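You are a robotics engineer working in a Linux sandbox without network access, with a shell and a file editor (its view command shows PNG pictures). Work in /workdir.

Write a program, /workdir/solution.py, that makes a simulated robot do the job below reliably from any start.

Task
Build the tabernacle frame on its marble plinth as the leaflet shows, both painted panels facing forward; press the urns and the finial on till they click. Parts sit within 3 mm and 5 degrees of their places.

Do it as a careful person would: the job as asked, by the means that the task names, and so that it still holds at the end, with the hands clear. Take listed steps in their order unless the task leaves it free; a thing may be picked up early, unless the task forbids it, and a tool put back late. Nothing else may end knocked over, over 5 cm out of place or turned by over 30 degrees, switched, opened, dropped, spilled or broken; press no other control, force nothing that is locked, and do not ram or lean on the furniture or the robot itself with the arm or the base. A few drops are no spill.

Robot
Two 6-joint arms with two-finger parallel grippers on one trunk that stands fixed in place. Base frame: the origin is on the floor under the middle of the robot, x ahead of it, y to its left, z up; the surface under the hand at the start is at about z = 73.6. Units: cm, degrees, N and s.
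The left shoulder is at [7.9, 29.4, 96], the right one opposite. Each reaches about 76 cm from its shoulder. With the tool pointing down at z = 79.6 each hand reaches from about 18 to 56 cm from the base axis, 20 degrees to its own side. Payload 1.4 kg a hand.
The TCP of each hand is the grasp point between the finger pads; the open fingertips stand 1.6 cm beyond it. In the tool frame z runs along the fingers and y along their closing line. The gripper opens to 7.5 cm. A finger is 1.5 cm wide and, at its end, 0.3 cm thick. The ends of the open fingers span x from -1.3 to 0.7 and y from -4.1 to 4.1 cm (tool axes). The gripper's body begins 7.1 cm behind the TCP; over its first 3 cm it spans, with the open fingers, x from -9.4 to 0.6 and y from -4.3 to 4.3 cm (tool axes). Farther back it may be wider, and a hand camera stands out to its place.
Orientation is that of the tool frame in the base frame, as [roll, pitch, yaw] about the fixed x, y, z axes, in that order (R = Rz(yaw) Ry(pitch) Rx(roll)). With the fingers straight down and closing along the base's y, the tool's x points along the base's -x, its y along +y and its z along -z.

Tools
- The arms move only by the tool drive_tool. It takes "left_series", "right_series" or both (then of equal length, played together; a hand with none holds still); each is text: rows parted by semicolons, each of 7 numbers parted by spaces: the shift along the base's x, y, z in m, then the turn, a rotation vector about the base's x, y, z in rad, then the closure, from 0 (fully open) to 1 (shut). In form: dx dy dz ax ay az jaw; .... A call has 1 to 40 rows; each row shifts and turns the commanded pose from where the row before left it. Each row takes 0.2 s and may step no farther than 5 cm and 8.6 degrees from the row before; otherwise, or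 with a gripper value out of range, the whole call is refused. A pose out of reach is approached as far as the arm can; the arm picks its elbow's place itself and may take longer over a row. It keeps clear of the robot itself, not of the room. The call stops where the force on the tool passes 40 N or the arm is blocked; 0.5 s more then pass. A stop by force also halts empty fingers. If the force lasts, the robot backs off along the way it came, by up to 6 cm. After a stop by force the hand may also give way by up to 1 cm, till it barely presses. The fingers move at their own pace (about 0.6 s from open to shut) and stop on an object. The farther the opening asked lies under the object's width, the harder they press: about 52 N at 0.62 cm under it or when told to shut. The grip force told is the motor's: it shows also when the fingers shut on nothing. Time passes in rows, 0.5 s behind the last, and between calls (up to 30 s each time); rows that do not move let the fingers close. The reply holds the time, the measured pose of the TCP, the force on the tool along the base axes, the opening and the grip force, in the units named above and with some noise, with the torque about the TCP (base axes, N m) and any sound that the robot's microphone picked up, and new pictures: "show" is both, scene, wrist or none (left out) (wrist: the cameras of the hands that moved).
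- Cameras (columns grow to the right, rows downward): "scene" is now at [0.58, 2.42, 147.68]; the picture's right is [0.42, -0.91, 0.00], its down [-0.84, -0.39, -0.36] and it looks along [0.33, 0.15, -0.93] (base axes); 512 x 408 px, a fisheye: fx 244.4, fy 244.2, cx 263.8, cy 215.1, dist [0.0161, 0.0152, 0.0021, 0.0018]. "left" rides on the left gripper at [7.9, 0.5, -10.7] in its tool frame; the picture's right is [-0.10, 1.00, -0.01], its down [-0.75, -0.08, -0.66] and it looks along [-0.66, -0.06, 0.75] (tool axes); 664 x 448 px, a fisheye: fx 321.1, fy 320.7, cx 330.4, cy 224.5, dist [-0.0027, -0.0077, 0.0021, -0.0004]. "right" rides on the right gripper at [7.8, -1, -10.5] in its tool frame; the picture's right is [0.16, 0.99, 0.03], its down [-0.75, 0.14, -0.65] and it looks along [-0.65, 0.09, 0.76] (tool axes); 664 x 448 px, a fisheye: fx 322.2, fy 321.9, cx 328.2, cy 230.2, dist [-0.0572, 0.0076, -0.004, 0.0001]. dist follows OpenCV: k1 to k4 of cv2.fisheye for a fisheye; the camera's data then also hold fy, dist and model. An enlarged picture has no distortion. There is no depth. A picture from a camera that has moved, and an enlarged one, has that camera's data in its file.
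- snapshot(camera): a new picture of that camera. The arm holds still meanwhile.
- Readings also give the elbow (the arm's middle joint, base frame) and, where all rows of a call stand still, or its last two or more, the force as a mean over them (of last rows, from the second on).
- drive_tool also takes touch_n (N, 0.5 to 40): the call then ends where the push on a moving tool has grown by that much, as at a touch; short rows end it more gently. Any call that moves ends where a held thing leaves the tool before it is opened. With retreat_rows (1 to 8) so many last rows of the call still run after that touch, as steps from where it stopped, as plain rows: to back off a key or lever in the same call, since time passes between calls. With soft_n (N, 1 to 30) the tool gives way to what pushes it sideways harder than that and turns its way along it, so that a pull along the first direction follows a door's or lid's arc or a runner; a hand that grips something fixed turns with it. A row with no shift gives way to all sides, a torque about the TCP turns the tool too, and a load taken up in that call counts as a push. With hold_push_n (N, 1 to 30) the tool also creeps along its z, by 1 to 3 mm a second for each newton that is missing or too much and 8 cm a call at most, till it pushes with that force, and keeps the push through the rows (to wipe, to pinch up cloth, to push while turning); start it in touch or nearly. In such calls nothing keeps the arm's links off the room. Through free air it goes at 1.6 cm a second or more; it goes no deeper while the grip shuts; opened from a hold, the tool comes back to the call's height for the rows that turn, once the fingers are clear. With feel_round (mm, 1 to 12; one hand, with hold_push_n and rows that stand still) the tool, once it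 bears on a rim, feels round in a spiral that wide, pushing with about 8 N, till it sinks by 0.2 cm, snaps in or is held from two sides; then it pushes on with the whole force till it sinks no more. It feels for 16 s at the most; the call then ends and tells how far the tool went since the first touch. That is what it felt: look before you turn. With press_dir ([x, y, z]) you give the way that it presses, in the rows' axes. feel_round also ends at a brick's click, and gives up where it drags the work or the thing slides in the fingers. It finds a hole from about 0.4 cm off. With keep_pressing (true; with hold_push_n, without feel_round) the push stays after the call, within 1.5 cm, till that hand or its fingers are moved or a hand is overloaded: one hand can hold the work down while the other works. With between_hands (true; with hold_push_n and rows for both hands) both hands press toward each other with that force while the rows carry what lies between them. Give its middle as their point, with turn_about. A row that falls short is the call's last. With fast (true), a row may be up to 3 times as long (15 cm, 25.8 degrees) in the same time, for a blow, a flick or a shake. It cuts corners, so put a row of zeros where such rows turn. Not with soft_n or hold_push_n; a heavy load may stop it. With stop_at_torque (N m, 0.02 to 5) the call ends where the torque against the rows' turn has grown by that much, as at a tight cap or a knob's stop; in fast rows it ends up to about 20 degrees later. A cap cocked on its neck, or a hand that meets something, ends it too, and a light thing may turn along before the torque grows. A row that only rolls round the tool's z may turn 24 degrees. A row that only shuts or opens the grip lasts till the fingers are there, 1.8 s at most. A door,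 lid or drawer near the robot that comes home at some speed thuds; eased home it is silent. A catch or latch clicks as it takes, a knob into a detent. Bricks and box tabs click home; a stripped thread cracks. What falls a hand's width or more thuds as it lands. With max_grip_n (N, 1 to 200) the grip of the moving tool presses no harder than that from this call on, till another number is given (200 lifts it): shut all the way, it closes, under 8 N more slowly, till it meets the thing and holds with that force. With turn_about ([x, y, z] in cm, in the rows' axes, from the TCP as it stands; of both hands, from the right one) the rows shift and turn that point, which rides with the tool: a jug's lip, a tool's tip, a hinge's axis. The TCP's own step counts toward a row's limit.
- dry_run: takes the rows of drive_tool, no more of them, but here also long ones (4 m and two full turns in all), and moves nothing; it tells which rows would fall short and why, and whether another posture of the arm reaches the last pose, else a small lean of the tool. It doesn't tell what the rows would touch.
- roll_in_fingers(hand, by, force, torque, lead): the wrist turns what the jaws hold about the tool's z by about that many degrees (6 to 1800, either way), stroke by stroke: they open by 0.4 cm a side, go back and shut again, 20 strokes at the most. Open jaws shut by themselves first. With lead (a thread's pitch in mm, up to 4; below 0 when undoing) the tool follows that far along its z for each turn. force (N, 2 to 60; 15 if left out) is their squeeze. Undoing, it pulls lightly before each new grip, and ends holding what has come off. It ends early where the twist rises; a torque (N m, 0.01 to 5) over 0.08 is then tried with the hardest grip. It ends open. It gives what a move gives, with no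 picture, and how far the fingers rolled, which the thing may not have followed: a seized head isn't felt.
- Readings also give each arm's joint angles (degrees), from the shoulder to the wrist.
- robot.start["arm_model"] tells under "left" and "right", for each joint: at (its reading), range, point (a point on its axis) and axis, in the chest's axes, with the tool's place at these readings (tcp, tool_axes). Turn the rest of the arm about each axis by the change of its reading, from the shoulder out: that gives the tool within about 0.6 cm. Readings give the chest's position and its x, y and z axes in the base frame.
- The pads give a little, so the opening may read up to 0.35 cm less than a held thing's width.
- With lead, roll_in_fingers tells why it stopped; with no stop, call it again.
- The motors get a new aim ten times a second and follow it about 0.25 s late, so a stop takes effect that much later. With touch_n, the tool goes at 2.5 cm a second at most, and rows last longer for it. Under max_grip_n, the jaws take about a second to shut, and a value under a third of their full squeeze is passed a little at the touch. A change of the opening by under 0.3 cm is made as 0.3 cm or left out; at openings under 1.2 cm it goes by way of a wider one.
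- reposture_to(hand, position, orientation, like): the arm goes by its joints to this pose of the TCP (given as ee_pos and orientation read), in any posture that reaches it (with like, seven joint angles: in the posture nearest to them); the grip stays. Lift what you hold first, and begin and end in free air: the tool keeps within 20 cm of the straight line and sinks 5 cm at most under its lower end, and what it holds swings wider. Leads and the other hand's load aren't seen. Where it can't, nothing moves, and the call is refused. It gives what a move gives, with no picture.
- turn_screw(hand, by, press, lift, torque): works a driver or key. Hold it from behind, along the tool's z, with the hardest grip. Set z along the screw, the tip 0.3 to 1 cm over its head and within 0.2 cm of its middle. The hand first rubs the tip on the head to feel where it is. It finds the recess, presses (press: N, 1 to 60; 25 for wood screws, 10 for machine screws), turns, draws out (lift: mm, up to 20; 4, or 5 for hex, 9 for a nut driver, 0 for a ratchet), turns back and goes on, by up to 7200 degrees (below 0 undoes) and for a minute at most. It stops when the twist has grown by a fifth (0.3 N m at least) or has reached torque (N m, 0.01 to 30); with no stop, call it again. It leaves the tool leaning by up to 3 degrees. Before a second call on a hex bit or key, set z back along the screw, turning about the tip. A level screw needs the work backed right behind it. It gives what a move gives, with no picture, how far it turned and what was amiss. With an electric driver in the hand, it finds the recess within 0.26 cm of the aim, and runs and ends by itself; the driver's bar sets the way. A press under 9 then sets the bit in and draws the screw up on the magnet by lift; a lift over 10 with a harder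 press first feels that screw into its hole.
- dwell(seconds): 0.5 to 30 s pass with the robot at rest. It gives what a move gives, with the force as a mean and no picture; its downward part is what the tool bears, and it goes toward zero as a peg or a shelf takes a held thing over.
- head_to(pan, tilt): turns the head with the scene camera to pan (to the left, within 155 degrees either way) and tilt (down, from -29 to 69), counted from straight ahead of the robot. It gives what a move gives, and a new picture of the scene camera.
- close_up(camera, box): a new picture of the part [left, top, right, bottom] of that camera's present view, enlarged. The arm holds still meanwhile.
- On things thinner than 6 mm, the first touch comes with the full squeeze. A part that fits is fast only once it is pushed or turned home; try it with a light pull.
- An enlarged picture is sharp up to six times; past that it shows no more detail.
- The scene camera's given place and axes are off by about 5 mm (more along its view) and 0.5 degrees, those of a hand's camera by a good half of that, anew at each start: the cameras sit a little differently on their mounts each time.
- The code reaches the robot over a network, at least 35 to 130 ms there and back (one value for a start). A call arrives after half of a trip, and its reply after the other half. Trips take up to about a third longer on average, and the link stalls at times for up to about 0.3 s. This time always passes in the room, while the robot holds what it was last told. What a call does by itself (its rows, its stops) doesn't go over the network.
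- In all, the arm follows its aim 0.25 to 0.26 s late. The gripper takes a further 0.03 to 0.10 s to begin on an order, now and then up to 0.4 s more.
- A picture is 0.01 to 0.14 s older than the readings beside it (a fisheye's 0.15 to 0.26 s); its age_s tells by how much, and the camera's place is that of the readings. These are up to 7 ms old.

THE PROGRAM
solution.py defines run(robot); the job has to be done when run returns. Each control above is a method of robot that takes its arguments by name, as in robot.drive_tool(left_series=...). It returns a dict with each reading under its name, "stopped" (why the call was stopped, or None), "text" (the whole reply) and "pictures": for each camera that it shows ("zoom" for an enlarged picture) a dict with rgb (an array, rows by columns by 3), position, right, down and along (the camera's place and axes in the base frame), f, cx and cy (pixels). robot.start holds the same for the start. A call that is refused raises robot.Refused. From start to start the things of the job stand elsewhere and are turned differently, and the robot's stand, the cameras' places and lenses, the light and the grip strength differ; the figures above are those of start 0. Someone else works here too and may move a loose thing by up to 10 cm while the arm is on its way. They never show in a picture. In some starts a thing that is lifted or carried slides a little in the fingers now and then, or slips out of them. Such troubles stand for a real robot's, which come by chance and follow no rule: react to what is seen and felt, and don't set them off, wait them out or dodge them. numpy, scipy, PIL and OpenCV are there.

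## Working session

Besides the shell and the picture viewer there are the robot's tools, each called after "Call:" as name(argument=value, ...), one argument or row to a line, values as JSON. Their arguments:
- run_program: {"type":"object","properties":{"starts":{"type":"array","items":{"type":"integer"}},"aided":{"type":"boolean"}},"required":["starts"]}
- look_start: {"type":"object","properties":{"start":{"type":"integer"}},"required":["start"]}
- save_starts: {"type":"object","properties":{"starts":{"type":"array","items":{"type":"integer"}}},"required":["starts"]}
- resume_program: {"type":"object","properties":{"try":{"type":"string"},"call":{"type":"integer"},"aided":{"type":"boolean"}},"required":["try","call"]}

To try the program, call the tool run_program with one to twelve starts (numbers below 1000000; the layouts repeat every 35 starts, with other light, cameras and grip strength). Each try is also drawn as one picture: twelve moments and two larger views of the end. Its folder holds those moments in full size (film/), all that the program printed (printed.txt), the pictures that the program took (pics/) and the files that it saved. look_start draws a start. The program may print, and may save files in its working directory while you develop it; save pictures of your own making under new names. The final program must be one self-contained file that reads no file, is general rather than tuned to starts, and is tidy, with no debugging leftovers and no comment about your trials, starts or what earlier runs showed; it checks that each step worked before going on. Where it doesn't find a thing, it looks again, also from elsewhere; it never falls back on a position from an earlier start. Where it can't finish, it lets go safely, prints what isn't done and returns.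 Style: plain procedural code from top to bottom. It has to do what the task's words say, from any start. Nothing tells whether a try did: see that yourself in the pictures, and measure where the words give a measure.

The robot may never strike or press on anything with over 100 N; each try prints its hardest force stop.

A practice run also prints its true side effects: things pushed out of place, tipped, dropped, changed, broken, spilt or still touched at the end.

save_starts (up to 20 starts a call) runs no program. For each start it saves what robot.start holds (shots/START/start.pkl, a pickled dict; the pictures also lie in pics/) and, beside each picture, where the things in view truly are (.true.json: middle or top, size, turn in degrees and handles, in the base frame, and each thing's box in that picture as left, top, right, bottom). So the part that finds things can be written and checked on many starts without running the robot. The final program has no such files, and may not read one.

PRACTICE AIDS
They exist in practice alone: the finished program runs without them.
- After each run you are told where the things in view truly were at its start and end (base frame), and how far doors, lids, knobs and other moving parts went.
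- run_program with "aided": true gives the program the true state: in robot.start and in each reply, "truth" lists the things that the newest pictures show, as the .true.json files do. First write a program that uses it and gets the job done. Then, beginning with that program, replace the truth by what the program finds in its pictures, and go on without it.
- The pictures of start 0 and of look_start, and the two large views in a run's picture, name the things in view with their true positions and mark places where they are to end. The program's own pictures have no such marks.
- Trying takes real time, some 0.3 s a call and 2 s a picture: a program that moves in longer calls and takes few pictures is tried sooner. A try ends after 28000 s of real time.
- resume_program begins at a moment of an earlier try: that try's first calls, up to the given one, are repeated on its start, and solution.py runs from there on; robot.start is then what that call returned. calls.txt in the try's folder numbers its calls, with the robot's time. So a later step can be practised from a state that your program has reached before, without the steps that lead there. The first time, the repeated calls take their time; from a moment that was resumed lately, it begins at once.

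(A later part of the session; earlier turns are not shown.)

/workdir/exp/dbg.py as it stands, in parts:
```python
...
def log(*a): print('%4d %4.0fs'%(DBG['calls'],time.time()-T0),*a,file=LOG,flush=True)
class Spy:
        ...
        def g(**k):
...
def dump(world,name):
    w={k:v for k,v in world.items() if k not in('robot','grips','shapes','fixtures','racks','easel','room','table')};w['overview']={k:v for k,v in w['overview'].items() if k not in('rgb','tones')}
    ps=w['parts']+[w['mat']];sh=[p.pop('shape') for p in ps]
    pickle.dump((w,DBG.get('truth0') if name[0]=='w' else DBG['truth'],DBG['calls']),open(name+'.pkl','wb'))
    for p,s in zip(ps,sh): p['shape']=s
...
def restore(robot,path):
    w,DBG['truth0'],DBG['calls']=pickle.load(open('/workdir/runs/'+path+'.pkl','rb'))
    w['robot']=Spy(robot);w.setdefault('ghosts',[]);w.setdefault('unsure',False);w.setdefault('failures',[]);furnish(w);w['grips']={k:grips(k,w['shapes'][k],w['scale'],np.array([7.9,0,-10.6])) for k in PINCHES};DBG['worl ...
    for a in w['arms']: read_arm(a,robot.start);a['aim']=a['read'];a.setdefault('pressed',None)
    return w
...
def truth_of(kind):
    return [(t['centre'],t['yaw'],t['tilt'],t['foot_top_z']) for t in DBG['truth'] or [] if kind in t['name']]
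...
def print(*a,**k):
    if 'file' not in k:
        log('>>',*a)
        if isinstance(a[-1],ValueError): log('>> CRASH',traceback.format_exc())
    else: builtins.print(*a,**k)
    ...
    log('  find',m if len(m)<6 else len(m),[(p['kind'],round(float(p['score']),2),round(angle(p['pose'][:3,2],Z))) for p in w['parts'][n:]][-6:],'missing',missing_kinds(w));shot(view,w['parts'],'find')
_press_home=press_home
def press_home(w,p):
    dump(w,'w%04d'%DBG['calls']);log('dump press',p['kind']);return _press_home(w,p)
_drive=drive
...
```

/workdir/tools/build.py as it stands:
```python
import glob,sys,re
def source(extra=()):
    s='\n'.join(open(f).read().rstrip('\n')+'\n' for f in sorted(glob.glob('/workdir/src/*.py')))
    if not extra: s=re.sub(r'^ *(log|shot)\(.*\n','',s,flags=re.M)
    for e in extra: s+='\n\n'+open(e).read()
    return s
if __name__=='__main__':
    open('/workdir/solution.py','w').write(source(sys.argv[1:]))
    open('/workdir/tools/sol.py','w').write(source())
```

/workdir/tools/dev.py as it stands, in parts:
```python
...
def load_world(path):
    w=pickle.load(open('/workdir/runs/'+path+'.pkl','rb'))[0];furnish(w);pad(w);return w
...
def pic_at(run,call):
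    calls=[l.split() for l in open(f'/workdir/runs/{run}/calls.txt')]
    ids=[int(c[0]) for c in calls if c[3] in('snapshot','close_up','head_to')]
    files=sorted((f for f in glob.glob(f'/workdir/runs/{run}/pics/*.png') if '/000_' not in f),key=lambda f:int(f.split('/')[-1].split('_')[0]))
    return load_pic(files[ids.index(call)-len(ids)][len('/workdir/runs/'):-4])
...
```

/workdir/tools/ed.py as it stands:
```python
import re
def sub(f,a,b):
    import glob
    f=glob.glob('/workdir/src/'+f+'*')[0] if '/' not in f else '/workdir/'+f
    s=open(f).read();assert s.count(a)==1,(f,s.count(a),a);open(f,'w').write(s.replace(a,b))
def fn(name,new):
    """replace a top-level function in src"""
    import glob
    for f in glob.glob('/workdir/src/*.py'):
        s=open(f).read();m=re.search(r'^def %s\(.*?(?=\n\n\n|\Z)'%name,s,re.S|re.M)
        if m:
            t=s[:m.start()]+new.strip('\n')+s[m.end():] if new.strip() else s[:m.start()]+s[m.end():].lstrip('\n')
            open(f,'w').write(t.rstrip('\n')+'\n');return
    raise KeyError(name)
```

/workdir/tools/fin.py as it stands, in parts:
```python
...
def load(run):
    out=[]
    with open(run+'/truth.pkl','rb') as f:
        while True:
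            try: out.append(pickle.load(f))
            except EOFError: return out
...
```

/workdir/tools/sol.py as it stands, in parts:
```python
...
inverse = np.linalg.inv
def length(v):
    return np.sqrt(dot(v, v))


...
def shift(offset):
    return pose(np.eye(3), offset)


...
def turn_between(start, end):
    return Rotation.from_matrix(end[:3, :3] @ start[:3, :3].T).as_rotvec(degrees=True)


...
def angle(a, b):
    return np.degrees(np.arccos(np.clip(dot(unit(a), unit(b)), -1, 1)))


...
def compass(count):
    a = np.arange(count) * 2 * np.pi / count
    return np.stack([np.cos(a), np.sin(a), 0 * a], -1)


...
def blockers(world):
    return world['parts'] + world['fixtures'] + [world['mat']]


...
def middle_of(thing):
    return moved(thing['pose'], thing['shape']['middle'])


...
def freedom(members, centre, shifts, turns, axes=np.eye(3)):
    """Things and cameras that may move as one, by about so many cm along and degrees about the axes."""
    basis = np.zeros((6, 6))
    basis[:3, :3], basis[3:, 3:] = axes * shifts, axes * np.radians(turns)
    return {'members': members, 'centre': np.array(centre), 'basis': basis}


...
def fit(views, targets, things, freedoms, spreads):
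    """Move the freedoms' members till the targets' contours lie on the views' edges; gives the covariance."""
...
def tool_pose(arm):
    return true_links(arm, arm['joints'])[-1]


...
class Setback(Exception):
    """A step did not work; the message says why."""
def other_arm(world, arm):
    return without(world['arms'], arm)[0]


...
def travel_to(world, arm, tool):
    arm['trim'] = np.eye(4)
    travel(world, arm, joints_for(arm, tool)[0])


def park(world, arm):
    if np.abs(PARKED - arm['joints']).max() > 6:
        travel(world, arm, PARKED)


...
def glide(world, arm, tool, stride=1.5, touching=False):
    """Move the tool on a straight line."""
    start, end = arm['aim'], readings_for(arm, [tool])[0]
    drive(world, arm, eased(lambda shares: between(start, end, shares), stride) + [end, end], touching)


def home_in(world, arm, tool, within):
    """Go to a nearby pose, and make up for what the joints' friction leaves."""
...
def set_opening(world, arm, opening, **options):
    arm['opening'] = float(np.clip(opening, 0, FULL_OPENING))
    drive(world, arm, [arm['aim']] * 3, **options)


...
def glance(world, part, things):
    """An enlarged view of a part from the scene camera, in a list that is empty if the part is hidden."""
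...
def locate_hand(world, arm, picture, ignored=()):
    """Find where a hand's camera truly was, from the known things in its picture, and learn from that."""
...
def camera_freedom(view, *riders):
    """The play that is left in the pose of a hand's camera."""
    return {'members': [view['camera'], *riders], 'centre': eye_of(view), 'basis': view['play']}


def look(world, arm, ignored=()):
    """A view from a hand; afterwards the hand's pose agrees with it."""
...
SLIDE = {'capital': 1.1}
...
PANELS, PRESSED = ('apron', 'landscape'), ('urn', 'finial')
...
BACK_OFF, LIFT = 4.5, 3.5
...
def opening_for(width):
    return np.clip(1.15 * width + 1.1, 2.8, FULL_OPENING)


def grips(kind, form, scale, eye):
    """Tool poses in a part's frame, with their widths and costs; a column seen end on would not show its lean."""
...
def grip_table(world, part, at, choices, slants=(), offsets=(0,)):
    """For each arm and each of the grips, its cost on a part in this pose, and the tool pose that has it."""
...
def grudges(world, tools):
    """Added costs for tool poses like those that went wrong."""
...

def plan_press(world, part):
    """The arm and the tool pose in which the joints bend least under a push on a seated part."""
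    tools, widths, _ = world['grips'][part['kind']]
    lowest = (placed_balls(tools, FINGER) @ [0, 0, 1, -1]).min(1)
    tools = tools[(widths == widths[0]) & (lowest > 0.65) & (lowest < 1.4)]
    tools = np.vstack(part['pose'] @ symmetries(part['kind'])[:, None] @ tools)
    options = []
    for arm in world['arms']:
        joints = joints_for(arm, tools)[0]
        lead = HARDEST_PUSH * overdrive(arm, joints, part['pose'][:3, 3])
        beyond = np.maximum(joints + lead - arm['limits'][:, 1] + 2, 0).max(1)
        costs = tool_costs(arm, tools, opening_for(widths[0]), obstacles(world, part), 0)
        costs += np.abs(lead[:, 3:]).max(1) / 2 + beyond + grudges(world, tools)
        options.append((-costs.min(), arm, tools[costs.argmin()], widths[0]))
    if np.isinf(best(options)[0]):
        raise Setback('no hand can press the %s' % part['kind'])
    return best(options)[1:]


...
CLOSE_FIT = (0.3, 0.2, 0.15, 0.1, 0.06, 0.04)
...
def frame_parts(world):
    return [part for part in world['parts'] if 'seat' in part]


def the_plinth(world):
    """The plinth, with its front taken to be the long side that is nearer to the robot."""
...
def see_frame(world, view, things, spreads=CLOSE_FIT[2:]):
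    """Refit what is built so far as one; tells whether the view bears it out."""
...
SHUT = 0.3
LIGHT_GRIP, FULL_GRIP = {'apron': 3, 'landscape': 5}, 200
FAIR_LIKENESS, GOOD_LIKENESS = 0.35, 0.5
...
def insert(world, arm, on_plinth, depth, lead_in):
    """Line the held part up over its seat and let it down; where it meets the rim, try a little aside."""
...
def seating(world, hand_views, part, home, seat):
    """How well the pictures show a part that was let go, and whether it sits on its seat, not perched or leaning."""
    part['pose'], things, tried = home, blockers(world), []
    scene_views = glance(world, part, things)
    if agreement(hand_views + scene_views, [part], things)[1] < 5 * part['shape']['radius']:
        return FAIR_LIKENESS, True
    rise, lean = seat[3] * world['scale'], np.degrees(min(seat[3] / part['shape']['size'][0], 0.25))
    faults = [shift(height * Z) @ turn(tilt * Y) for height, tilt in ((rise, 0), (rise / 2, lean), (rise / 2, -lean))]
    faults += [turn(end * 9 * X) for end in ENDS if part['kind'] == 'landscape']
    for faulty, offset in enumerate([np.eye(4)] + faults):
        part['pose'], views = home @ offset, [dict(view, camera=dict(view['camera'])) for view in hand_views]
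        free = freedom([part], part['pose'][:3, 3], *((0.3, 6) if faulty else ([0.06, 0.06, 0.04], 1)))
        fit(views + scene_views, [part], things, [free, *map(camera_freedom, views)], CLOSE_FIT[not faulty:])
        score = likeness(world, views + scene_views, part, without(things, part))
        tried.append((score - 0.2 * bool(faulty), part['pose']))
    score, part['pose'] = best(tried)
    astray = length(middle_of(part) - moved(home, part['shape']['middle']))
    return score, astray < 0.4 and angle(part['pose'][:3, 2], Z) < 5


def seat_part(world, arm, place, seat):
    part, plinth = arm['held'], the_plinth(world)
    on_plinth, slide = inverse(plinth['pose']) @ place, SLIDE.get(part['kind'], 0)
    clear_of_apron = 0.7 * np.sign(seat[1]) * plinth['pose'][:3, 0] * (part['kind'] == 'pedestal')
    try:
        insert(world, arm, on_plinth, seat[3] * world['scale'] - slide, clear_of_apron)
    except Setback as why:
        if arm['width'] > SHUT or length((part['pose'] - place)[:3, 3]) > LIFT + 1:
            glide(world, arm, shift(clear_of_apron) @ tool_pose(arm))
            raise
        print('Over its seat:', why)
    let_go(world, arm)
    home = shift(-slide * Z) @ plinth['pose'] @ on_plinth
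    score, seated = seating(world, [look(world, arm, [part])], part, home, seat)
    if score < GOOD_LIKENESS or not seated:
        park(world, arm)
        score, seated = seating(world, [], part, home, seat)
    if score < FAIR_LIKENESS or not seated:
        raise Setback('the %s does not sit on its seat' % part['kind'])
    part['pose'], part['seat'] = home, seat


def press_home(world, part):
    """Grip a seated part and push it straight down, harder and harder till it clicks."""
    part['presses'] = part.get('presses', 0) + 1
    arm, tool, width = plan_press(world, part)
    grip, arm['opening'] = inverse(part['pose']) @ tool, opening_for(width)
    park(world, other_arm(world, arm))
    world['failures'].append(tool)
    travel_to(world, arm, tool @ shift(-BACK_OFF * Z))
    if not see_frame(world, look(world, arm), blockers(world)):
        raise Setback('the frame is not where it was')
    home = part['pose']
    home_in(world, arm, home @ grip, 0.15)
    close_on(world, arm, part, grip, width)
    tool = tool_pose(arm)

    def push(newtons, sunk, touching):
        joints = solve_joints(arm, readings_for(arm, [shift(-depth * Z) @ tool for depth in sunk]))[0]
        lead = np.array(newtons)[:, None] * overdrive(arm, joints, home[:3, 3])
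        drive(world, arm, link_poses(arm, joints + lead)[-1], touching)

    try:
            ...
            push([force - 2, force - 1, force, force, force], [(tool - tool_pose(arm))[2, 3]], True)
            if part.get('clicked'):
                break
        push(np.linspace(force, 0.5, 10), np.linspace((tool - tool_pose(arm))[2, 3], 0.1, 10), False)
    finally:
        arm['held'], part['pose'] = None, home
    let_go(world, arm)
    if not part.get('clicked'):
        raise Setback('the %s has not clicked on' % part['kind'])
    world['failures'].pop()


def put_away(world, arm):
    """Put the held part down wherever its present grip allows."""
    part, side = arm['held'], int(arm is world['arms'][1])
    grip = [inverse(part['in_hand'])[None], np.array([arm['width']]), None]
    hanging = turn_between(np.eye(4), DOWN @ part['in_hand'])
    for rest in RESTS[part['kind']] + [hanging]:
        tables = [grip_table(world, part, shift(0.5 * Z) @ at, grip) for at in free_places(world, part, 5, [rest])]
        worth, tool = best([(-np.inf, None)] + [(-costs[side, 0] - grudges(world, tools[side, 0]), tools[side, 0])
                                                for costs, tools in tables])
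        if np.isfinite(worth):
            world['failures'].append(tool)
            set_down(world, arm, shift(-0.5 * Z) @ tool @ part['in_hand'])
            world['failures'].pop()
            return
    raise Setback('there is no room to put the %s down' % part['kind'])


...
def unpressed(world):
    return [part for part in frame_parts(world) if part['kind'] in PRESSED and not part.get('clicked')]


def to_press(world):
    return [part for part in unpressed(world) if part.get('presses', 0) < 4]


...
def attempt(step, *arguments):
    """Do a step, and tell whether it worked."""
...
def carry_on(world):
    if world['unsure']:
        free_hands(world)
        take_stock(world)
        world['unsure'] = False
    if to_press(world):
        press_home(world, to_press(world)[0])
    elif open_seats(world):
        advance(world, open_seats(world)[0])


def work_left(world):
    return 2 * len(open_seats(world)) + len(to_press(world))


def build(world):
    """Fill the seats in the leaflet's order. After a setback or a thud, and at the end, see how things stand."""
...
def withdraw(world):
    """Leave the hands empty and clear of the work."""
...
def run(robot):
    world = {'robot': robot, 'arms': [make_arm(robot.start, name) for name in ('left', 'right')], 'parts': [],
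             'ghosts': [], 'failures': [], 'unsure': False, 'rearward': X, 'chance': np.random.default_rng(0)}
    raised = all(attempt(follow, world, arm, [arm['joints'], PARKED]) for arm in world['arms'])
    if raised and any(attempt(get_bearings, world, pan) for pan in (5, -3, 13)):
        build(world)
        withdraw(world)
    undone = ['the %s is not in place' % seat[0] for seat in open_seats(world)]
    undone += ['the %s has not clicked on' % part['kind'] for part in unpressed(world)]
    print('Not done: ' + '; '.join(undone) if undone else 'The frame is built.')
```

View /workdir/v/a.png

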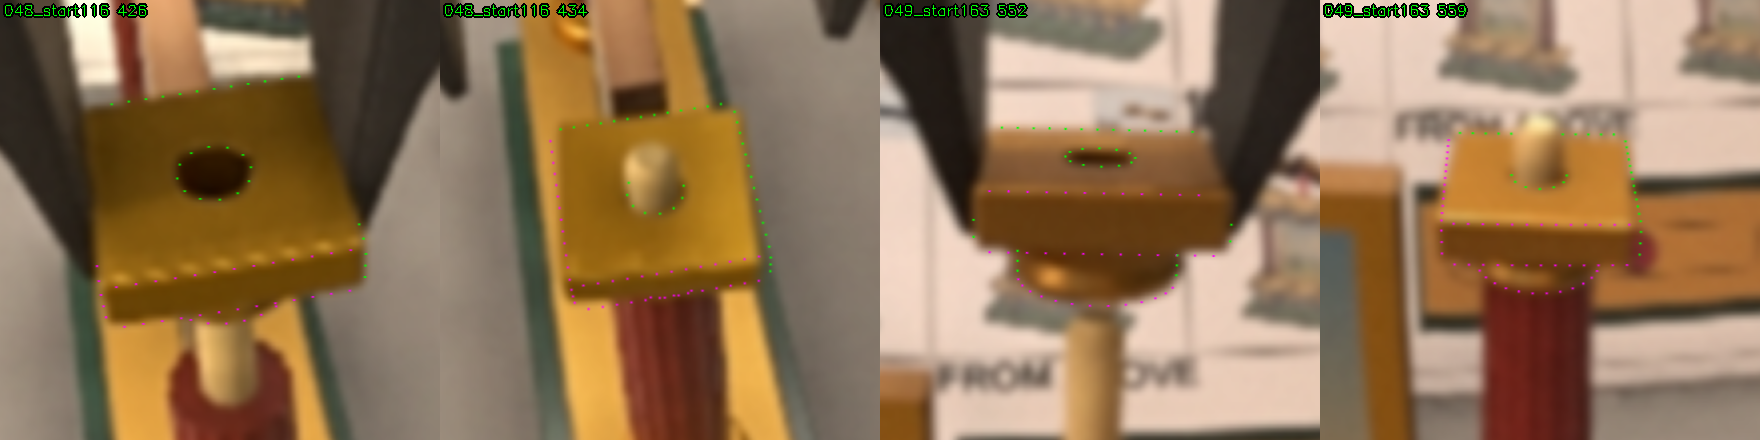

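```bash
cd /workdir && for r in runs/050_*; do echo $r $(grep -E "== capital.*True" $r/log.txt | awk '{print $1,$6,$10,$11,";"}'); done
cat > exp/e5.py <<'E'
RESUME='050_start140/wXXXX'
class Stop(Exception): pass
_let_go=let_go
def cap(p):
    t=min((t for t in DBG['truth'] if 'capital' in t['name']),key=lambda t:length(np.array(t['centre'])-p))
    return t
def let_go(w,arm):
    part=arm['held']
    if not part or part['kind']!='capital': return _let_go(w,arm)
    glide(w,arm,tool_pose(arm));tool=tool_pose(arm);p=middle_of(part);W=arm['width'];arm['held']=None
    log('closing',angle(tool[:3,1],the_plinth(w)['pose'][:3,0]),cap(p))
    rng=np.random.default_rng(0);h0=1.15
    for k in range(120):
        off=[0,.1,.2][k%3]*compass(8)[rng.integers(8)];h=[1.15,.6][k//3%2];op=[.65,.35][k//6%2]
        for _ in range(2): glide(w,arm,shift(off+(h-h0)*Z)@tool,.5)
        a=cap(p);o=(tool_pose(arm)-tool)[:3,3]
        set_opening(w,arm,W+op,max_grip_n=200);b=cap(p)
        set_opening(w,arm,W+1.3);c=cap(p)
        for _ in range(2): glide(w,arm,shift(-h0*Z)@tool,.5)
        set_opening(w,arm,0);d=cap(p)
        log('EXP',k,h,op,o,a['yaw'],a['tilt'],'drop %.1f'%(a['centre'][2]-c['centre'][2]),'spin',b['yaw']-a['yaw'],c['yaw']-b['yaw'],'regrip',d['yaw']-c['yaw'],arm['width'])
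        if abs(arm['width']-W)>.5: break
    raise Stop()
def run(robot):
    w=restore(robot,RESUME)
    try: build(w)
    except Stop: pass
E
```

```text
runs/050_start140 347 left 40 40 ; 372 right 40 40 ;
runs/050_start141 387 left 40 40 ; 417 right 45 45 ;
runs/050_start146 398 left 10 10 ; 424 left 30 30 ;
runs/050_start149 364 left 30 30 ; 397 left 10 10 ;
runs/050_start154 340 left 10 10 ; 366 right 45 45 ;
runs/050_start157 462 right 30 30 ; 489 right 30 30 ;
runs/050_start162 358 right 40 40 ; 384 right 40 40 ;
```

```bash
cd /workdir && sed -i 's/wXXXX/w0347/' exp/e5.py && ls runs/050_start140/w0347.pkl && sed -n 345,349p runs/050_start140/calls.txt && python tools/build.py exp/dbg.py exp/e5.py
```

```text
runs/050_start140/w0347.pkl
345 765.1 s drive_tool
346 765.2 s snapshot
347 765.6 s close_up
348 772.5 s drive_tool
349 772.6 s snapshot
```

Call:
resume_program(
  try="050_start140",
  call=347,
  aided=true,
)

```text
start 140: the program ran to its end; ended at 2162 s after 862 calls; force stops 0; side effects: tb capital1 is still touched; picture: runs/051_start140/film.png
truly, at the start (base frame, cm): marble plinth middle [37.2, 19.0, 76.1], turned 17.0 degrees; blue pedestal middle [36.3, -14.7, 77.0], turned -38.0 degrees; column base middle [51.8, 9.6, 75.8], turned -116.0 degrees; red column middle [45.8, -11.0, 80.3], turned -20.0 degrees; column capital middle [49.5, -16.8, 75.3], turned -115.0 degrees; blue pedestal middle [43.3, 0.5, 77.0], turned 35.0 degrees; column base middle [28.8, -33.0, 75.8], turned 147.0 degrees; red column middle [45.3, -21.8, 80.3], turned -34.0 degrees; column capital middle [61.7, -15.8, 75.3], turned 75.0 degrees; blue apron panel middle [55.4, 13.1, 76.3], turned 85.0 degrees; gilt sill middle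 [35.6, 45.9, 75.1], turned -86.0 degrees; landscape panel middle [53.0, -19.7, 81.0], turned 85.0 degrees; blue frieze middle [42.5, 41.0, 76.6], turned 83.0 degrees; gilt cornice middle [52.0, 41.6, 75.4], turned 81.0 degrees; gilt pediment middle [62.9, 46.2, 76.8], turned 127.0 degrees; gilt urn middle [34.7, 5.4, 75.7], turned 156.0 degrees
truly, at the end (base frame, cm): marble plinth middle [37.2, 19.0, 76.1], turned 17.0 degrees; column base middle [44.4, 21.1, 81.9], turned -108.0 degrees; red column middle [44.5, 21.1, 88.1], turned 2.0 degrees; column capital middle [44.5, 21.1, 92.2], turned -73.0 degrees; column base middle [30.1, 16.7, 81.9], turned -25.0 degrees; red column middle [30.1, 16.7, 88.1], turned 33.0 degrees; column capital middle [61.7, -15.8, 75.3], turned 75.0 degrees; gilt sill middle [37.2, 18.9, 80.1], turned -163.0 degrees; landscape panel middle [37.1, 18.9, 86.4], turned -163.0 degrees; blue frieze middle [42.5, 41.0, 76.6], turned 83.0 degrees; gilt cornice middle [52.0, 41.6, 75.4], turned 81.0 degrees; gilt pediment middle [62.9, 46.2, 76.8], turned 127.0 degrees; gilt urn middle [34.8, 5.7, 75.7], turned 82.0 degrees; gilt urn middle [40.1, -20.0, 75.7], turned -126.0 degrees; red finial middle [43.9, -26.3, 75.5], turned 172.0 degrees; gilding work board middle [52.4, 13.3, 74.9], turned -95.0 degrees
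```

```bash
cd /workdir; d=$(ls -d runs/051*); echo $d; grep closing $d/log.txt | cut -c1-200; grep EXP $d/log.txt | cut -c12- | head -14;  grep EXP $d/log.txt | sed 's/\[.*\]//' | awk '{k=($4%3)" h"$5" op"$6; s[k]=s[k]" "$12"/"$13"/"$15} END{for(k in s)print k,s[k]}' | sort
```

```text
runs/051_start140
 369  477s closing 89.88478464495167 {'name': 'column capital', 'centre': [44.2, 21.0, 93.2], 'size': [3.0, 3.0, 1.6], 'yaw': -74.0, 'tilt': 1, 'foot_top_z': [92.4, 94.1]}
EXP 0 1.15 0.65 [0. 0. 0.] -74.0 1 drop 1.0 spin 1.0 0.0 regrip 0.0 2.9
EXP 1 1.15 0.65 [0.05 0.02 0.27] -73.0 1 drop 1.6 spin -1.0 0.0 regrip 0.0 2.89
EXP 2 1.15 0.65 [-0.14  0.    0.16] -74.0 0 drop 1.6 spin 1.0 0.0 regrip -1.0 2.9
EXP 3 0.6 0.65 [ 0.05 -0.   -0.49] -74.0 1 drop 0.8 spin 0.0 0.0 regrip 0.0 2.89
EXP 4 0.6 0.65 [-0.02  0.04 -0.58] -74.0 1 drop 0.7 spin 1.0 0.0 regrip 0.0 2.89
EXP 5 0.6 0.65 [ 0.23 -0.03 -0.43] -73.0 0 drop 0.8 spin 0.0 0.0 regrip 0.0 2.89
EXP 6 1.15 0.35 [ 0.03 -0.    0.02] -73.0 0 drop 1.2 spin 0.0 0.0 regrip 0.0 2.89
EXP 7 1.15 0.35 [ 0.02  0.01 -0.02] -73.0 0 drop 1.2 spin 0.0 0.0 regrip 0.0 2.9
EXP 8 1.15 0.35 [ 0.08  0.1  -0.15] -73.0 1 drop 0.9 spin 0.0 0.0 regrip 0.0 2.9
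EXP 9 0.6 0.35 [ 0.02  0.03 -0.53] -73.0 0 drop 0.7 spin 0.0 0.0 regrip 0.0 2.9
EXP 10 0.6 0.35 [-0.09 -0.07 -0.61] -73.0 1 drop 0.5 spin 0.0 0.0 regrip 0.0 2.9
EXP 11 0.6 0.35 [ 0.12 -0.1  -0.61] -73.0 1 drop 0.6 spin -1.0 0.0 regrip 1.0 2.9
EXP 12 1.15 0.65 [-0.05  0.05  0.01] -73.0 1 drop 1.3 spin -1.0 0.0 regrip 0.0 2.89
EXP 13 1.15 0.65 [-0.1  -0.    0.06] -73.0 0 drop 1.5 spin 0.0 0.0 regrip -1.0 2.9
0 h0.6 op0.35  0.0/0.0/0.0 0.0/0.0/0.0 0.0/0.0/0.0 0.0/0.0/0.0 0.0/0.0/-1.0 -1.0/0.0/0.0 0.0/0.0/-1.0 -2.0/0.0/0.0 0.0/0.0/0.0 0.0/0.0/0.0
0 h0.6 op0.65  0.0/0.0/0.0 1.0/0.0/0.0 0.0/0.0/-1.0 0.0/0.0/0.0 -1.0/0.0/0.0 0.0/0.0/-1.0 -1.0/0.0/1.0 -1.0/0.0/0.0 1.0/0.0/-1.0 0.0/0.0/0.0
0 h1.15 op0.35  0.0/0.0/0.0 0.0/0.0/-1.0 0.0/0.0/0.0 -1.0/0.0/0.0 -1.0/0.0/1.0 0.0/0.0/0.0 1.0/0.0/-1.0 0.0/0.0/0.0 0.0/0.0/0.0 -1.0/0.0/1.0
0 h1.15 op0.65  1.0/0.0/0.0 -1.0/0.0/0.0 -1.0/0.0/0.0 1.0/0.0/-1.0 -1.0/0.0/0.0 0.0/0.0/-1.0 1.0/0.0/-1.0 -1.0/0.0/0.0 2.0/0.0/-1.0 0.0/0.0/0.0
1 h0.6 op0.35  0.0/0.0/0.0 0.0/0.0/0.0 0.0/0.0/0.0 -1.0/0.0/0.0 1.0/0.0/0.0 0.0/0.0/-1.0 0.0/0.0/0.0 -1.0/0.0/1.0 0.0/0.0/0.0 0.0/0.0/0.0
1 h0.6 op0.65  1.0/0.0/0.0 -1.0/0.0/1.0 0.0/0.0/0.0 1.0/0.0/0.0 0.0/0.0/0.0 2.0/0.0/-1.0 1.0/0.0/-1.0 0.0/0.0/-1.0 0.0/0.0/1.0 0.0/0.0/0.0
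1 h1.15 op0.35  0.0/0.0/0.0 0.0/0.0/0.0 0.0/0.0/-1.0 0.0/0.0/0.0 1.0/0.0/0.0 1.0/0.0/-1.0 -1.0/0.0/1.0 0.0/0.0/0.0 0.0/0.0/0.0 0.0/0.0/0.0
1 h1.15 op0.65  -1.0/0.0/0.0 0.0/0.0/-1.0 1.0/0.0/0.0 0.0/0.0/0.0 0.0/0.0/0.0 0.0/0.0/0.0 -1.0/0.0/1.0 -1.0/0.0/1.0 0.0/0.0/1.0 1.0/0.0/0.0
2 h0.6 op0.35  -1.0/0.0/1.0 -1.0/0.0/0.0 0.0/0.0/0.0 0.0/0.0/-1.0 0.0/0.0/0.0 0.0/0.0/0.0 0.0/0.0/0.0 -1.0/0.0/1.0 0.0/0.0/0.0 0.0/0.0/0.0
2 h0.6 op0.65  0.0/0.0/0.0 0.0/0.0/0.0 0.0/0.0/0.0 -1.0/0.0/1.0 0.0/0.0/0.0 -1.0/0.0/0.0 0.0/0.0/0.0 0.0/0.0/0.0 0.0/0.0/-1.0 0.0/0.0/0.0
2 h1.15 op0.35  0.0/0.0/0.0 1.0/0.0/0.0 1.0/0.0/0.0 1.0/0.0/0.0 0.0/0.0/0.0 2.0/0.0/-1.0 0.0/0.0/0.0 1.0/0.0/0.0 2.0/0.0/-1.0 -1.0/0.0/1.0
2 h1.15 op0.65  1.0/0.0/-1.0 -1.0/0.0/0.0 0.0/0.0/0.0 -1.0/0.0/0.0 1.0/0.0/0.0 0.0/0.0/0.0 -2.0/0.0/2.0 0.0/0.0/0.0 2.0/0.0/-2.0 -1.0/0.0/0.0
```

```bash
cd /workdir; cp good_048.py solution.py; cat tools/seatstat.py
```

```text
import glob,re,sys,numpy as np
np.set_printoptions(precision=2,suppress=True,linewidth=200)
vec=lambda t:[np.array(x.split(),float) for x in re.findall(r'\[([^\]]*)\]',t)]
R=[]
for d in sorted(sum([glob.glob('/workdir/runs/%s_start*'%a) for a in sys.argv[1:]],[])):
    cur=None
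    for l in open(d+'/log.txt'):
        t=l[11:].strip()
        if t.startswith('=='): cur=dict(run=d.split('/')[-1],kind=t.split()[1],tries=[],low=None,c=l[:4],tilt=t.split()[-1])
        elif not cur: continue
        elif t.startswith('views'): cur['views']=t.count('array(')
        elif t.startswith('hov'): v=vec(t);cur['hov']=v[0]+v[1];cur['sight']=np.radians(float(t.split()[-1]));cur['new']=True
        elif t.startswith(('low','wig')):
            cur['low']=vec(t)[0]
            if cur['new']: cur['tries'].append((cur['hov'],cur['low']));cur['new']=False
        elif t.startswith('>>'): cur=None
        elif t.startswith('seen') and cur['low'] is not None: R.append(cur);cur=None
def sc(r,v): c,s=np.cos(r['sight']),np.sin(r['sight']);return np.array([c*v[0]+s*v[1],-s*v[0]+c*v[1]])
for nv in (1,2):
    e=np.array([sc(r,r['low']) for r in R if r['views']==nv]);print(nv,len(e),'mean',e.mean(0),'sd',e.std(0),'tries',np.bincount([len(r['tries']) for r in R if r['views']==nv]))
for k in dict.fromkeys(r['kind'] for r in R):
    rs=[r for r in R if r['kind']==k];e=np.array([sc(r,r['low']) for r in rs]);print('%10s'%k,len(e),'mean',e.mean(0),'sd',e.std(0),'tries',np.bincount([len(r['tries']) for r in rs])[1:])
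for r in R:
    if len(r['tries'])>3: print(r['run'],r['c'],r['kind'],r['views'],r['tilt'],'end',sc(r,r['low']),'hovs',*[sc(r,h) for h,_ in r['tries']])
```

```bash
cd /workdir/tools && cat > capyaw.py <<'E'
from dev import *
import re,fin
class R:
    def close_up(s,**k): return {'pictures':{'zoom':s.p}}
rows=[]
for run in sorted(sum((glob.glob('/workdir/runs/'+a+'*') for a in sys.argv[1:]),[])):
    r=run.split('/')[-1];k=None;lastlook=None;items=[]
    T={c:t for c,n,t in fin.load(run)} if os.path.exists(run+'/truth.pkl') else None
    for l in open(run+'/log.txt'):
        t=l.split()
        if len(t)>3 and t[2]=='==': k=t[3];tilt=t[-1]
        if len(t)>3 and t[2]=='look': lastlook=int(t[0])
        if len(t)>3 and t[2]=='seen' and k=='capital': items.append((lastlook,int(t[0]),tilt))
    seen=[]
    for c,c2,tilt in items:
        try: w2=load_world('%s/w%04d'%(r,c2))
        except FileNotFoundError: continue
        w=load_world('%s/k%04d'%(r,c));pic=pic_at(r,c)
        arm=min(w['arms'],key=lambda a:length((a['read']@a['mount'])[:3,3]-pic['position']))
        w['parts']=w2['parts']
        p=[p for p in frame_parts(w) if p['kind']=='capital' and p['seat'] not in seen][0];seen.append(p['seat'])
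        v=locate_hand(w,arm,pic,[p]);w['robot']=R();w['robot'].p=pic_at(r,c2)
        home=p['pose'];things=blockers(w);sv=glance(w,p,things) if c2>c else [];res=[]
        for mode in range(4):
            p['pose']=home;hv=[dict(v,camera=dict(v['camera']))]
            views=[hv+sv,hv+sv,hv,sv][mode]
            if not views: res.append(0);continue
            fr=[freedom([p],p['pose'][:3,3],[.15,.15,.1],[.3,.3,5])]+[camera_freedom(x) for x in hv]
            if mode==1: fr+=[freedom([x['camera']],middle_of(p),.1,.001) for x in hv]
            C=fit(views,[p],things,fr,CLOSE_FIT[1:]+(.04,.04))
            res.append(turn_between(home,p['pose'])[2])
        tr=''
        if T:
            t=min((t for t in T[c] if 'capital' in t['name']),key=lambda t:length(np.array(t['centre'])-middle_of(p)));tr=(t['yaw']-T[c][0]['yaw']+45)%90-45
        print(r[-3:],tilt,'cl%3.0f'%angle(tool_pose(arm)[:3,1],the_plinth(w)['pose'][:3,0]),np.round(res,1),'sd%.1f'%(5*C[5,5]**.5),tr,flush=True);rows.append(res)
print(np.std(rows,0),np.median(np.abs(rows),0))
E
(python capyaw.py 050 047 > /tmp/c1.txt 2>&1 &) ; python capyaw.py 049 048 > /tmp/c2.txt 2>&1; sleep 8; paste /tmp/c1.txt /tmp/c2.txt
```

```text
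107 40 cl 90 [-0.7 -0.7 -0.7  0. ] sd1.7 	115 20 cl180 [-0.6 -0.6 -0.4 -0.7] sd1.6 
107 20 cl 89 [1. 1. 1. 0.] sd1.7 	115 45 cl 90 [0.5 0.5 1.  0.2] sd1.6 
109 10 cl180 [-0.7 -0.8 -0.7 -0.7] sd1.5 	116 20 cl 90 [-0.3 -0.4 -0.8 -0. ] sd1.5 
109 20 cl 90 [0.3 0.4 0.2 0.5] sd1.5 	116 10 cl 90 [-5.4 -5.4 -5.5 -5. ] sd1.4 
110 10 cl 90 [-1.3 -1.3 -0.8 -1.7] sd1.6 	121 20 cl 90 [-0.6 -0.7 -0.9 -0.4] sd1.4 
110 30 cl 90 [-0.4 -0.4 -0.1 -0.6] sd2.0 	121 20 cl 90 [0.5 0.5 0.6 0.5] sd1.8 
112 45 cl180 [-1.1 -1.1 -1.1  0. ] sd1.8 	123 20 cl 90 [ 0.2  0.1  0.2 -0. ] sd1.7 
112 30 cl 90 [-0.   0.2  0.4  0. ] sd1.6 	123 30 cl 90 [ 0.   0.1  0.4 -0.1] sd1.4 
113 45 cl180 [-0.4 -0.4 -0.4  0. ] sd1.9 	124 10 cl 90 [-0.6 -0.8 -0.9 -0.5] sd2.0 
113 30 cl180 [ 0.1  0.1 -0.   0.1] sd1.4 	124 10 cl 90 [-0.2 -0.1 -0.2  0.2] sd2.2 
117 30 cl 90 [ 0.2  0.2 -0.   0.3] sd1.6 	126 30 cl 91 [0.4 0.5 0.7 0.3] sd1.9 
117 20 cl 90 [-0.8 -0.7 -0.7 -0.6] sd1.7 	126 20 cl 90 [ 0.   0.2  0.4 -0. ] sd1.6 
118 30 cl 91 [1.4 1.5 1.2 1.5] sd1.5 	133 20 cl179 [ 0.   0.  -0.2  0.2] sd1.7 
118 10 cl 90 [-0.1  0.   0.1 -0.1] sd2.0 	133 40 cl 90 [-0.4 -0.4 -0.2 -0.6] sd1.8 
140 40 cl 90 [-0.3 -0.3 -0.3  0. ] sd1.6 0.0	143 40 cl 90 [-2.1 -2.  -2.1 -1.7] sd1.7 
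140 40 cl 90 [0.5 0.5 0.5 0. ] sd1.7 0.0	143 20 cl 90 [2.  2.  1.7 2. ] sd1.5 
141 40 cl 89 [0.9 0.9 0.4 1. ] sd1.3 0.0	155 40 cl180 [0. 0. 0. 0.] sd1.7 
141 45 cl 90 [-1.3 -1.2 -1.1 -0.9] sd1.9 -1.0	155 45 cl180 [0.2 0.2 0.1 0.3] sd2.1 
146 10 cl 90 [-0.3 -0.3 -0.1 -0.4] sd1.6 0.0	160 20 cl 89 [-0.1 -0.1 -0.3 -0. ] sd1.5 
146 30 cl 90 [0.5 0.4 0.4 0.4] sd2.0 0.0	160 30 cl 90 [ 0.1  0.1 -0.   0.3] sd1.6 
149 30 cl 90 [0.6 0.6 0.4 0.6] sd2.1 1.0	163 30 cl180 [ 0.3  0.2 -0.   0.4] sd1.4 
149 10 cl 91 [-0.5 -0.5 -0.5  0. ] sd1.6 0.0	163 40 cl180 [-4.  -4.  -4.1 -2.6] sd2.7 
154 10 cl 90 [-0.7 -0.7 -0.5 -0.8] sd1.5 -1.0	166 20 cl180 [-0.3 -0.3 -0.5 -0.2] sd1.6 
154 45 cl180 [-0.1 -0.1 -0.1  0. ] sd1.9 -1.0	166 45 cl179 [-0.7 -0.7 -0.7  0. ] sd1.7 
157 30 cl180 [-0.  -0.1  0.4 -0.5] sd1.7 0.0	167 10 cl 89 [-1.8 -2.  -2.4 -1.6] sd1.5 
157 30 cl180 [0.6 0.6 0.7 0.5] sd1.7 0.0	167 40 cl179 [-0.3 -0.3 -0.3  0. ] sd2.1 
162 40 cl 91 [1.  1.  0.8 1.1] sd1.5 1.0	171 30 cl179 [0.9 0.9 0.7 1. ] sd1.5 
162 40 cl 91 [-0.1 -0.1  0.1 -0.1] sd1.3 1.0	171 30 cl 90 [-0.2 -0.2 -0.2 -0.1] sd1.5 
[0.7  0.69 0.6  0.65] [0.51 0.5  0.42 0.41]	[1.41 1.42 1.46 1.22] [0.36 0.38 0.46 0.3 ]
```

```bash
cd /workdir/tools; cat > t.py <<'E'
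from dev import *
for run in sorted(glob.glob('/workdir/runs/04[789]*')+glob.glob('/workdir/runs/050*')):
    r=run.split('/')[-1];k=None;items=[]
    for l in open(run+'/log.txt'):
        t=l.split()
        if len(t)>3 and t[2]=='==': k=t[3]
        if len(t)>3 and t[2]=='seen' and k=='capital': items.append(int(t[0]))
    seen=[];out=[]
    for c in items:
        w=load_world('%s/w%04d'%(r,c));g=grips('capital',w['shapes']['capital'],w['scale'],np.array([7.9,0,-10.6]))
        p=[p for p in frame_parts(w) if p['kind']=='capital' and p['seat'] not in seen][0];seen.append(p['seat'])
        for a in w['arms']: a['trim']=np.eye(4)
        costs,tools=grip_table(w,p,p['pose'],g);costs=costs+g[2];i=np.unravel_index(costs.argmin(),costs.shape)
        out.append('%.0f t%.0f cl%.0f'%(costs.min(),angle(tools[i][:3,2],-Z),angle(tools[i][:3,1],the_plinth(w)['pose'][:3,0])))
    print(r[-3:],out,end='; ')
E
python t.py
```

```text
107 ['2 t20 cl90', '1 t20 cl90']; 109 ['3 t10 cl90', '1 t20 cl90']; 110 ['1 t10 cl90', '1 t20 cl90']; 112 ['inf t180 cl180', '2 t30 cl90']; 113 ['2 t20 cl90', '3 t55 cl90']; 117 ['2 t30 cl90', '2 t20 cl90']; 118 ['2 t30 cl90', '1 t10 cl90']; 115 ['7 t20 cl90', '2 t50 cl90']; 116 ['1 t20 cl90', '1 t10 cl90']; 121 ['1 t20 cl90', '2 t20 cl90']; 123 ['2 t10 cl90', '2 t20 cl90']; 124 ['1 t10 cl90', '1 t10 cl90']; 126 ['2 t30 cl90', '2 t20 cl90']; 133 ['3 t20 cl90', '2 t30 cl90']; 143 ['7 t40 cl90', '1 t20 cl90']; 155 ['1 t10 cl90', '1 t20 cl90']; 160 ['1 t10 cl90', '2 t30 cl90']; 163 ['3 t55 cl90', '8 t60 cl90']; 166 ['4 t30 cl90', '2 t20 cl90']; 167 ['1 t10 cl90', '2 t30 cl90']; 171 ['inf t180 cl180', '2 t20 cl90']; 140 ['1 t10 cl90', '1 t10 cl90']; 141 ['1 t10 cl90', '2 t20 cl90']; 146 ['1 t10 cl90', '2 t30 cl90']; 149 ['2 t20 cl90', '1 t10 cl90']; 154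 ['1 t10 cl90', '1 t20 cl90']; 157 ['1 t20 cl90', '9 t40 cl90']; 162 ['2 t20 cl90', '2 t30 cl90']; 
```

```bash
cd /workdir/tools && cat > e.py <<'E'
from ed import *
sub('85',"""    for faulty, offset in enumerate([np.eye(4)] + faults):""","""    play = ([0.15, 0.15, 0.1], [1, 1, 5]) if part['kind'] in SLIDE else ([0.06, 0.06, 0.04], 1)
    for faulty, offset in enumerate([np.eye(4)] + faults):""")
sub('85',"*((0.3, 6) if faulty else ([0.06, 0.06, 0.04], 1)))","*((0.3, 6) if faulty else play))")
fn('seat_part','''
def check_seat(world, arm, part, home, seat):
    """Count a part to the frame once it is seen on its seat, if need be with the hand out of the way."""
    score, seated = seating(world, [look(world, arm, [part])], part, home, seat)
    if score < GOOD_LIKENESS or not seated:
        park(world, arm)
        score, seated = seating(world, [], part, home, seat)
    if score < FAIR_LIKENESS or not seated:
        raise Setback('the %s does not sit on its seat' % part['kind'])
    part['twist'] = abs(turn_between(home, part['pose'])[2]) * (part['kind'] in SLIDE)
    part['pose'], part['seat'] = home, seat


def seat_part(world, arm, place, seat):
    """Put the held part on its seat."""
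    part, plinth = arm['held'], the_plinth(world)
    on_plinth, slide = inverse(plinth['pose']) @ place, SLIDE.get(part['kind'], 0)
    clear_of_apron = 0.7 * np.sign(seat[1]) * plinth['pose'][:3, 0] * (part['kind'] == 'pedestal')
    try:
        insert(world, arm, on_plinth, seat[3] * world['scale'] - slide, clear_of_apron)
    except Setback as why:
        if arm['width'] > SHUT or length((part['pose'] - place)[:3, 3]) > LIFT + 1:
            glide(world, arm, shift(clear_of_apron) @ tool_pose(arm))
            raise
        print('Over its seat:', why)
    let_go(world, arm)
    check_seat(world, arm, part, shift(-slide * Z) @ plinth['pose'] @ on_plinth, seat)


def reach_round(world, arm, part, grip, width):
    """Bring the open fingers round a seated part."""
    part['regrips'], arm['opening'] = part.get('regrips', 0) + 1, opening_for(width)
    park(world, other_arm(world, arm))
    travel_to(world, arm, part['pose'] @ grip @ shift(-BACK_OFF * Z))
    if not see_frame(world, look(world, arm), blockers(world)):
        raise Setback('the frame is not where it was')
    home_in(world, arm, part['pose'] @ grip, 0.15)
''')
fn('reach_round','''
def square_up(world, arm, part):
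    """Pinch a part that has turned on its peg, so that the pads set it straight."""
    set_opening(world, arm, 0, max_grip_n=FULL_GRIP)
    let_go(world, arm)
    check_seat(world, arm, part, part['pose'], part.pop('seat'))
''')
sub('85','''def press_home(world, part):
    """Grip a seated part and push it straight down, harder and harder till it clicks."""
    part['presses'] = part.get('presses', 0) + 1
    arm, tool, width = plan_press(world, part)
    grip, arm['opening'] = inverse(part['pose']) @ tool, opening_for(width)
    park(world, other_arm(world, arm))
    world['failures'].append(tool)
    travel_to(world, arm, tool @ shift(-BACK_OFF * Z))
    if not see_frame(world, look(world, arm), blockers(world)):
        raise Setback('the frame is not where it was')
    home = part['pose']
    home_in(world, arm, home @ grip, 0.15)
''','''def press_home(world, arm, part, grip, width):
    """Grip a seated part and push it straight down, harder and harder till it clicks."""
    home = part['pose']
''')
sub('85','''        raise Setback('the %s has not clicked on' % part['kind'])
    world['failures'].pop()
''','''        raise Setback('the %s has not clicked on' % part['kind'])


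def finish_off(world, part):
    """Bring the open fingers round a seated part, and press it on or set it straight."""
    part['regrips'] = part.get('regrips', 0) + 1
    arm, tool, width = (plan_press if part['kind'] in PRESSED else plan_pinch)(world, part)
    grip, arm['opening'] = inverse(part['pose']) @ tool, opening_for(width)
    park(world, other_arm(world, arm))
    world['failures'].append(tool)
    travel_to(world, arm, tool @ shift(-BACK_OFF * Z))
    if not see_frame(world, look(world, arm), blockers(world)):
        raise Setback('the frame is not where it was')
    home_in(world, arm, part['pose'] @ grip, 0.15)
    if part['kind'] in PRESSED:
        press_home(world, arm, part, grip, width)
    else:
        square_up(world, arm, part)
    world['failures'].pop()
''')
sub('80','''def plan_press(world, part):''','''def plan_pinch(world, part):
    """The arm, the tool pose and the width of the easiest grip on a seated part."""
    _, widths, dislikes = choices = world['grips'][part['kind']]
    costs, tools = grip_table(world, part, part['pose'], choices)
    costs += dislikes + grudges(world, tools)
    if np.isinf(costs.min()):
        raise Setback('no hand can set the %s straight' % part['kind'])
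    side, grip = np.unravel_index(costs.argmin(), costs.shape)
    return world['arms'][side], tools[side, grip], widths[grip]


def plan_press(world, part):''')
fn('to_press','''
def twisted(world, degrees):
    return [part for part in frame_parts(world) if part.get('twist', 0) > degrees]


def to_finish(world):
    return [part for part in twisted(world, 2.5) + unpressed(world) if part.get('regrips', 0) < 4]
''')
sub('90',"""    if to_press(world):
        press_home(world, to_press(world)[0])""","""    if to_finish(world):
        finish_off(world, to_finish(world)[0])""")
sub('90',"len(to_press(world))","len(to_finish(world))")
sub('90',"""    print('Not done""","""    undone += ['the %s sits askew' % part['kind'] for part in twisted(world, 5)]
    print('Not done""")
sub('exp/dbg.py',"""_press_home=press_home
def press_home(w,p):
    dump(w,'w%04d'%DBG['calls']);log('dump press',p['kind']);return _press_home(w,p)""","""_finish_off=finish_off
def finish_off(w,p):
    dump(w,'w%04d'%DBG['calls']);log('dump press',p['kind']);return _finish_off(w,p)""")
E
python e.py; cd ..; grep -n "to_press\|presses" src/*.py exp/*.py | head
cat > exp/e5.py <<'E'
RESUME='049_start163/w0560'
def run(robot):
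    w=restore(robot,RESUME)
    for p in frame_parts(w)[::-1]:
        if p['kind']=='capital':
            p['twist']=5
            while to_finish(w):
                attempt(carry_on,w);log('EXP',p.get('twist'),truth_of('capital'),truth_of('plinth'))
    withdraw(w)
E
python tools/build.py exp/dbg.py exp/e5.py
```

```text
(no output)
```

Call:
resume_program(
  try="049_start163",
  call=560,
  aided=true,
)

```text
start 163: the program ran to its end; ended at 1250 s after 28 calls; force stops 0; side effects: none; picture: runs/052_start163/film.png
truly, at the start (base frame, cm): marble plinth middle [54.4, 8.0, 76.2], turned -89.0 degrees; blue pedestal middle [50.8, -39.3, 77.1], turned 105.0 degrees; column base middle [43.6, -39.8, 75.9], turned 180.0 degrees; red column middle [58.5, -18.7, 80.3], turned -100.0 degrees; column capital middle [70.2, -34.9, 75.5], turned -133.0 degrees; blue pedestal middle [79.0, -25.8, 77.1], turned -2.0 degrees; column base middle [46.1, -1.2, 75.9], turned 169.0 degrees; red column middle [59.7, -26.0, 80.3], turned -95.0 degrees; column capital middle [39.6, 1.6, 75.5], turned 146.0 degrees; blue apron panel middle [66.0, 8.6, 76.4], turned 95.0 degrees; gilt sill middle [57.4, 34.9, 75.3], turned 80.0 degrees; landscape panel middle [69.4, -22.5, 80.9], turned -49.0 degrees; blue frieze middle [47.5, 33.2, 76.6], turned -106.0 degrees; gilt cornice middle [39.5, 34.1, 75.6], turned 85.0 degrees; gilt pediment middle [43.4, 13.4, 76.8], turned 153.0 degrees; gilt urn middle [66.2, -1.9, 75.8], turned -139.0 degrees
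truly, at the end (base frame, cm): marble plinth middle [54.4, 8.0, 76.2], turned -89.0 degrees; column base middle [54.6, 0.8, 81.8], turned -133.0 degrees; red column middle [54.6, 0.8, 87.7], turned -77.0 degrees; column capital middle [54.6, 0.8, 91.6], turned -88.0 degrees; blue pedestal middle [54.5, 0.8, 79.0], turned 1.0 degrees; column base middle [54.3, 15.1, 81.8], turned -174.0 degrees; red column middle [54.4, 15.1, 87.7], turned -57.0 degrees; column capital middle [54.4, 15.1, 91.6], turned -179.0 degrees; blue apron panel middle [54.4, 8.0, 77.7], turned -89.0 degrees; gilt sill middle [54.4, 7.9, 80.0], turned -89.0 degrees; landscape panel middle [54.5, 8.0, 86.0], turned -89.0 degrees; blue frieze middle [47.5, 33.2, 76.6], turned -106.0 degrees; gilt cornice middle [39.5, 34.1, 75.6], turned 85.0 degrees; gilt pediment middle [43.4, 13.4, 76.8], turned 153.0 degrees; gilt urn middle [47.7, -31.4, 75.8], turned -107.0 degrees; gilt urn middle [47.2, -11.4, 75.8], turned -82.0 degrees
```

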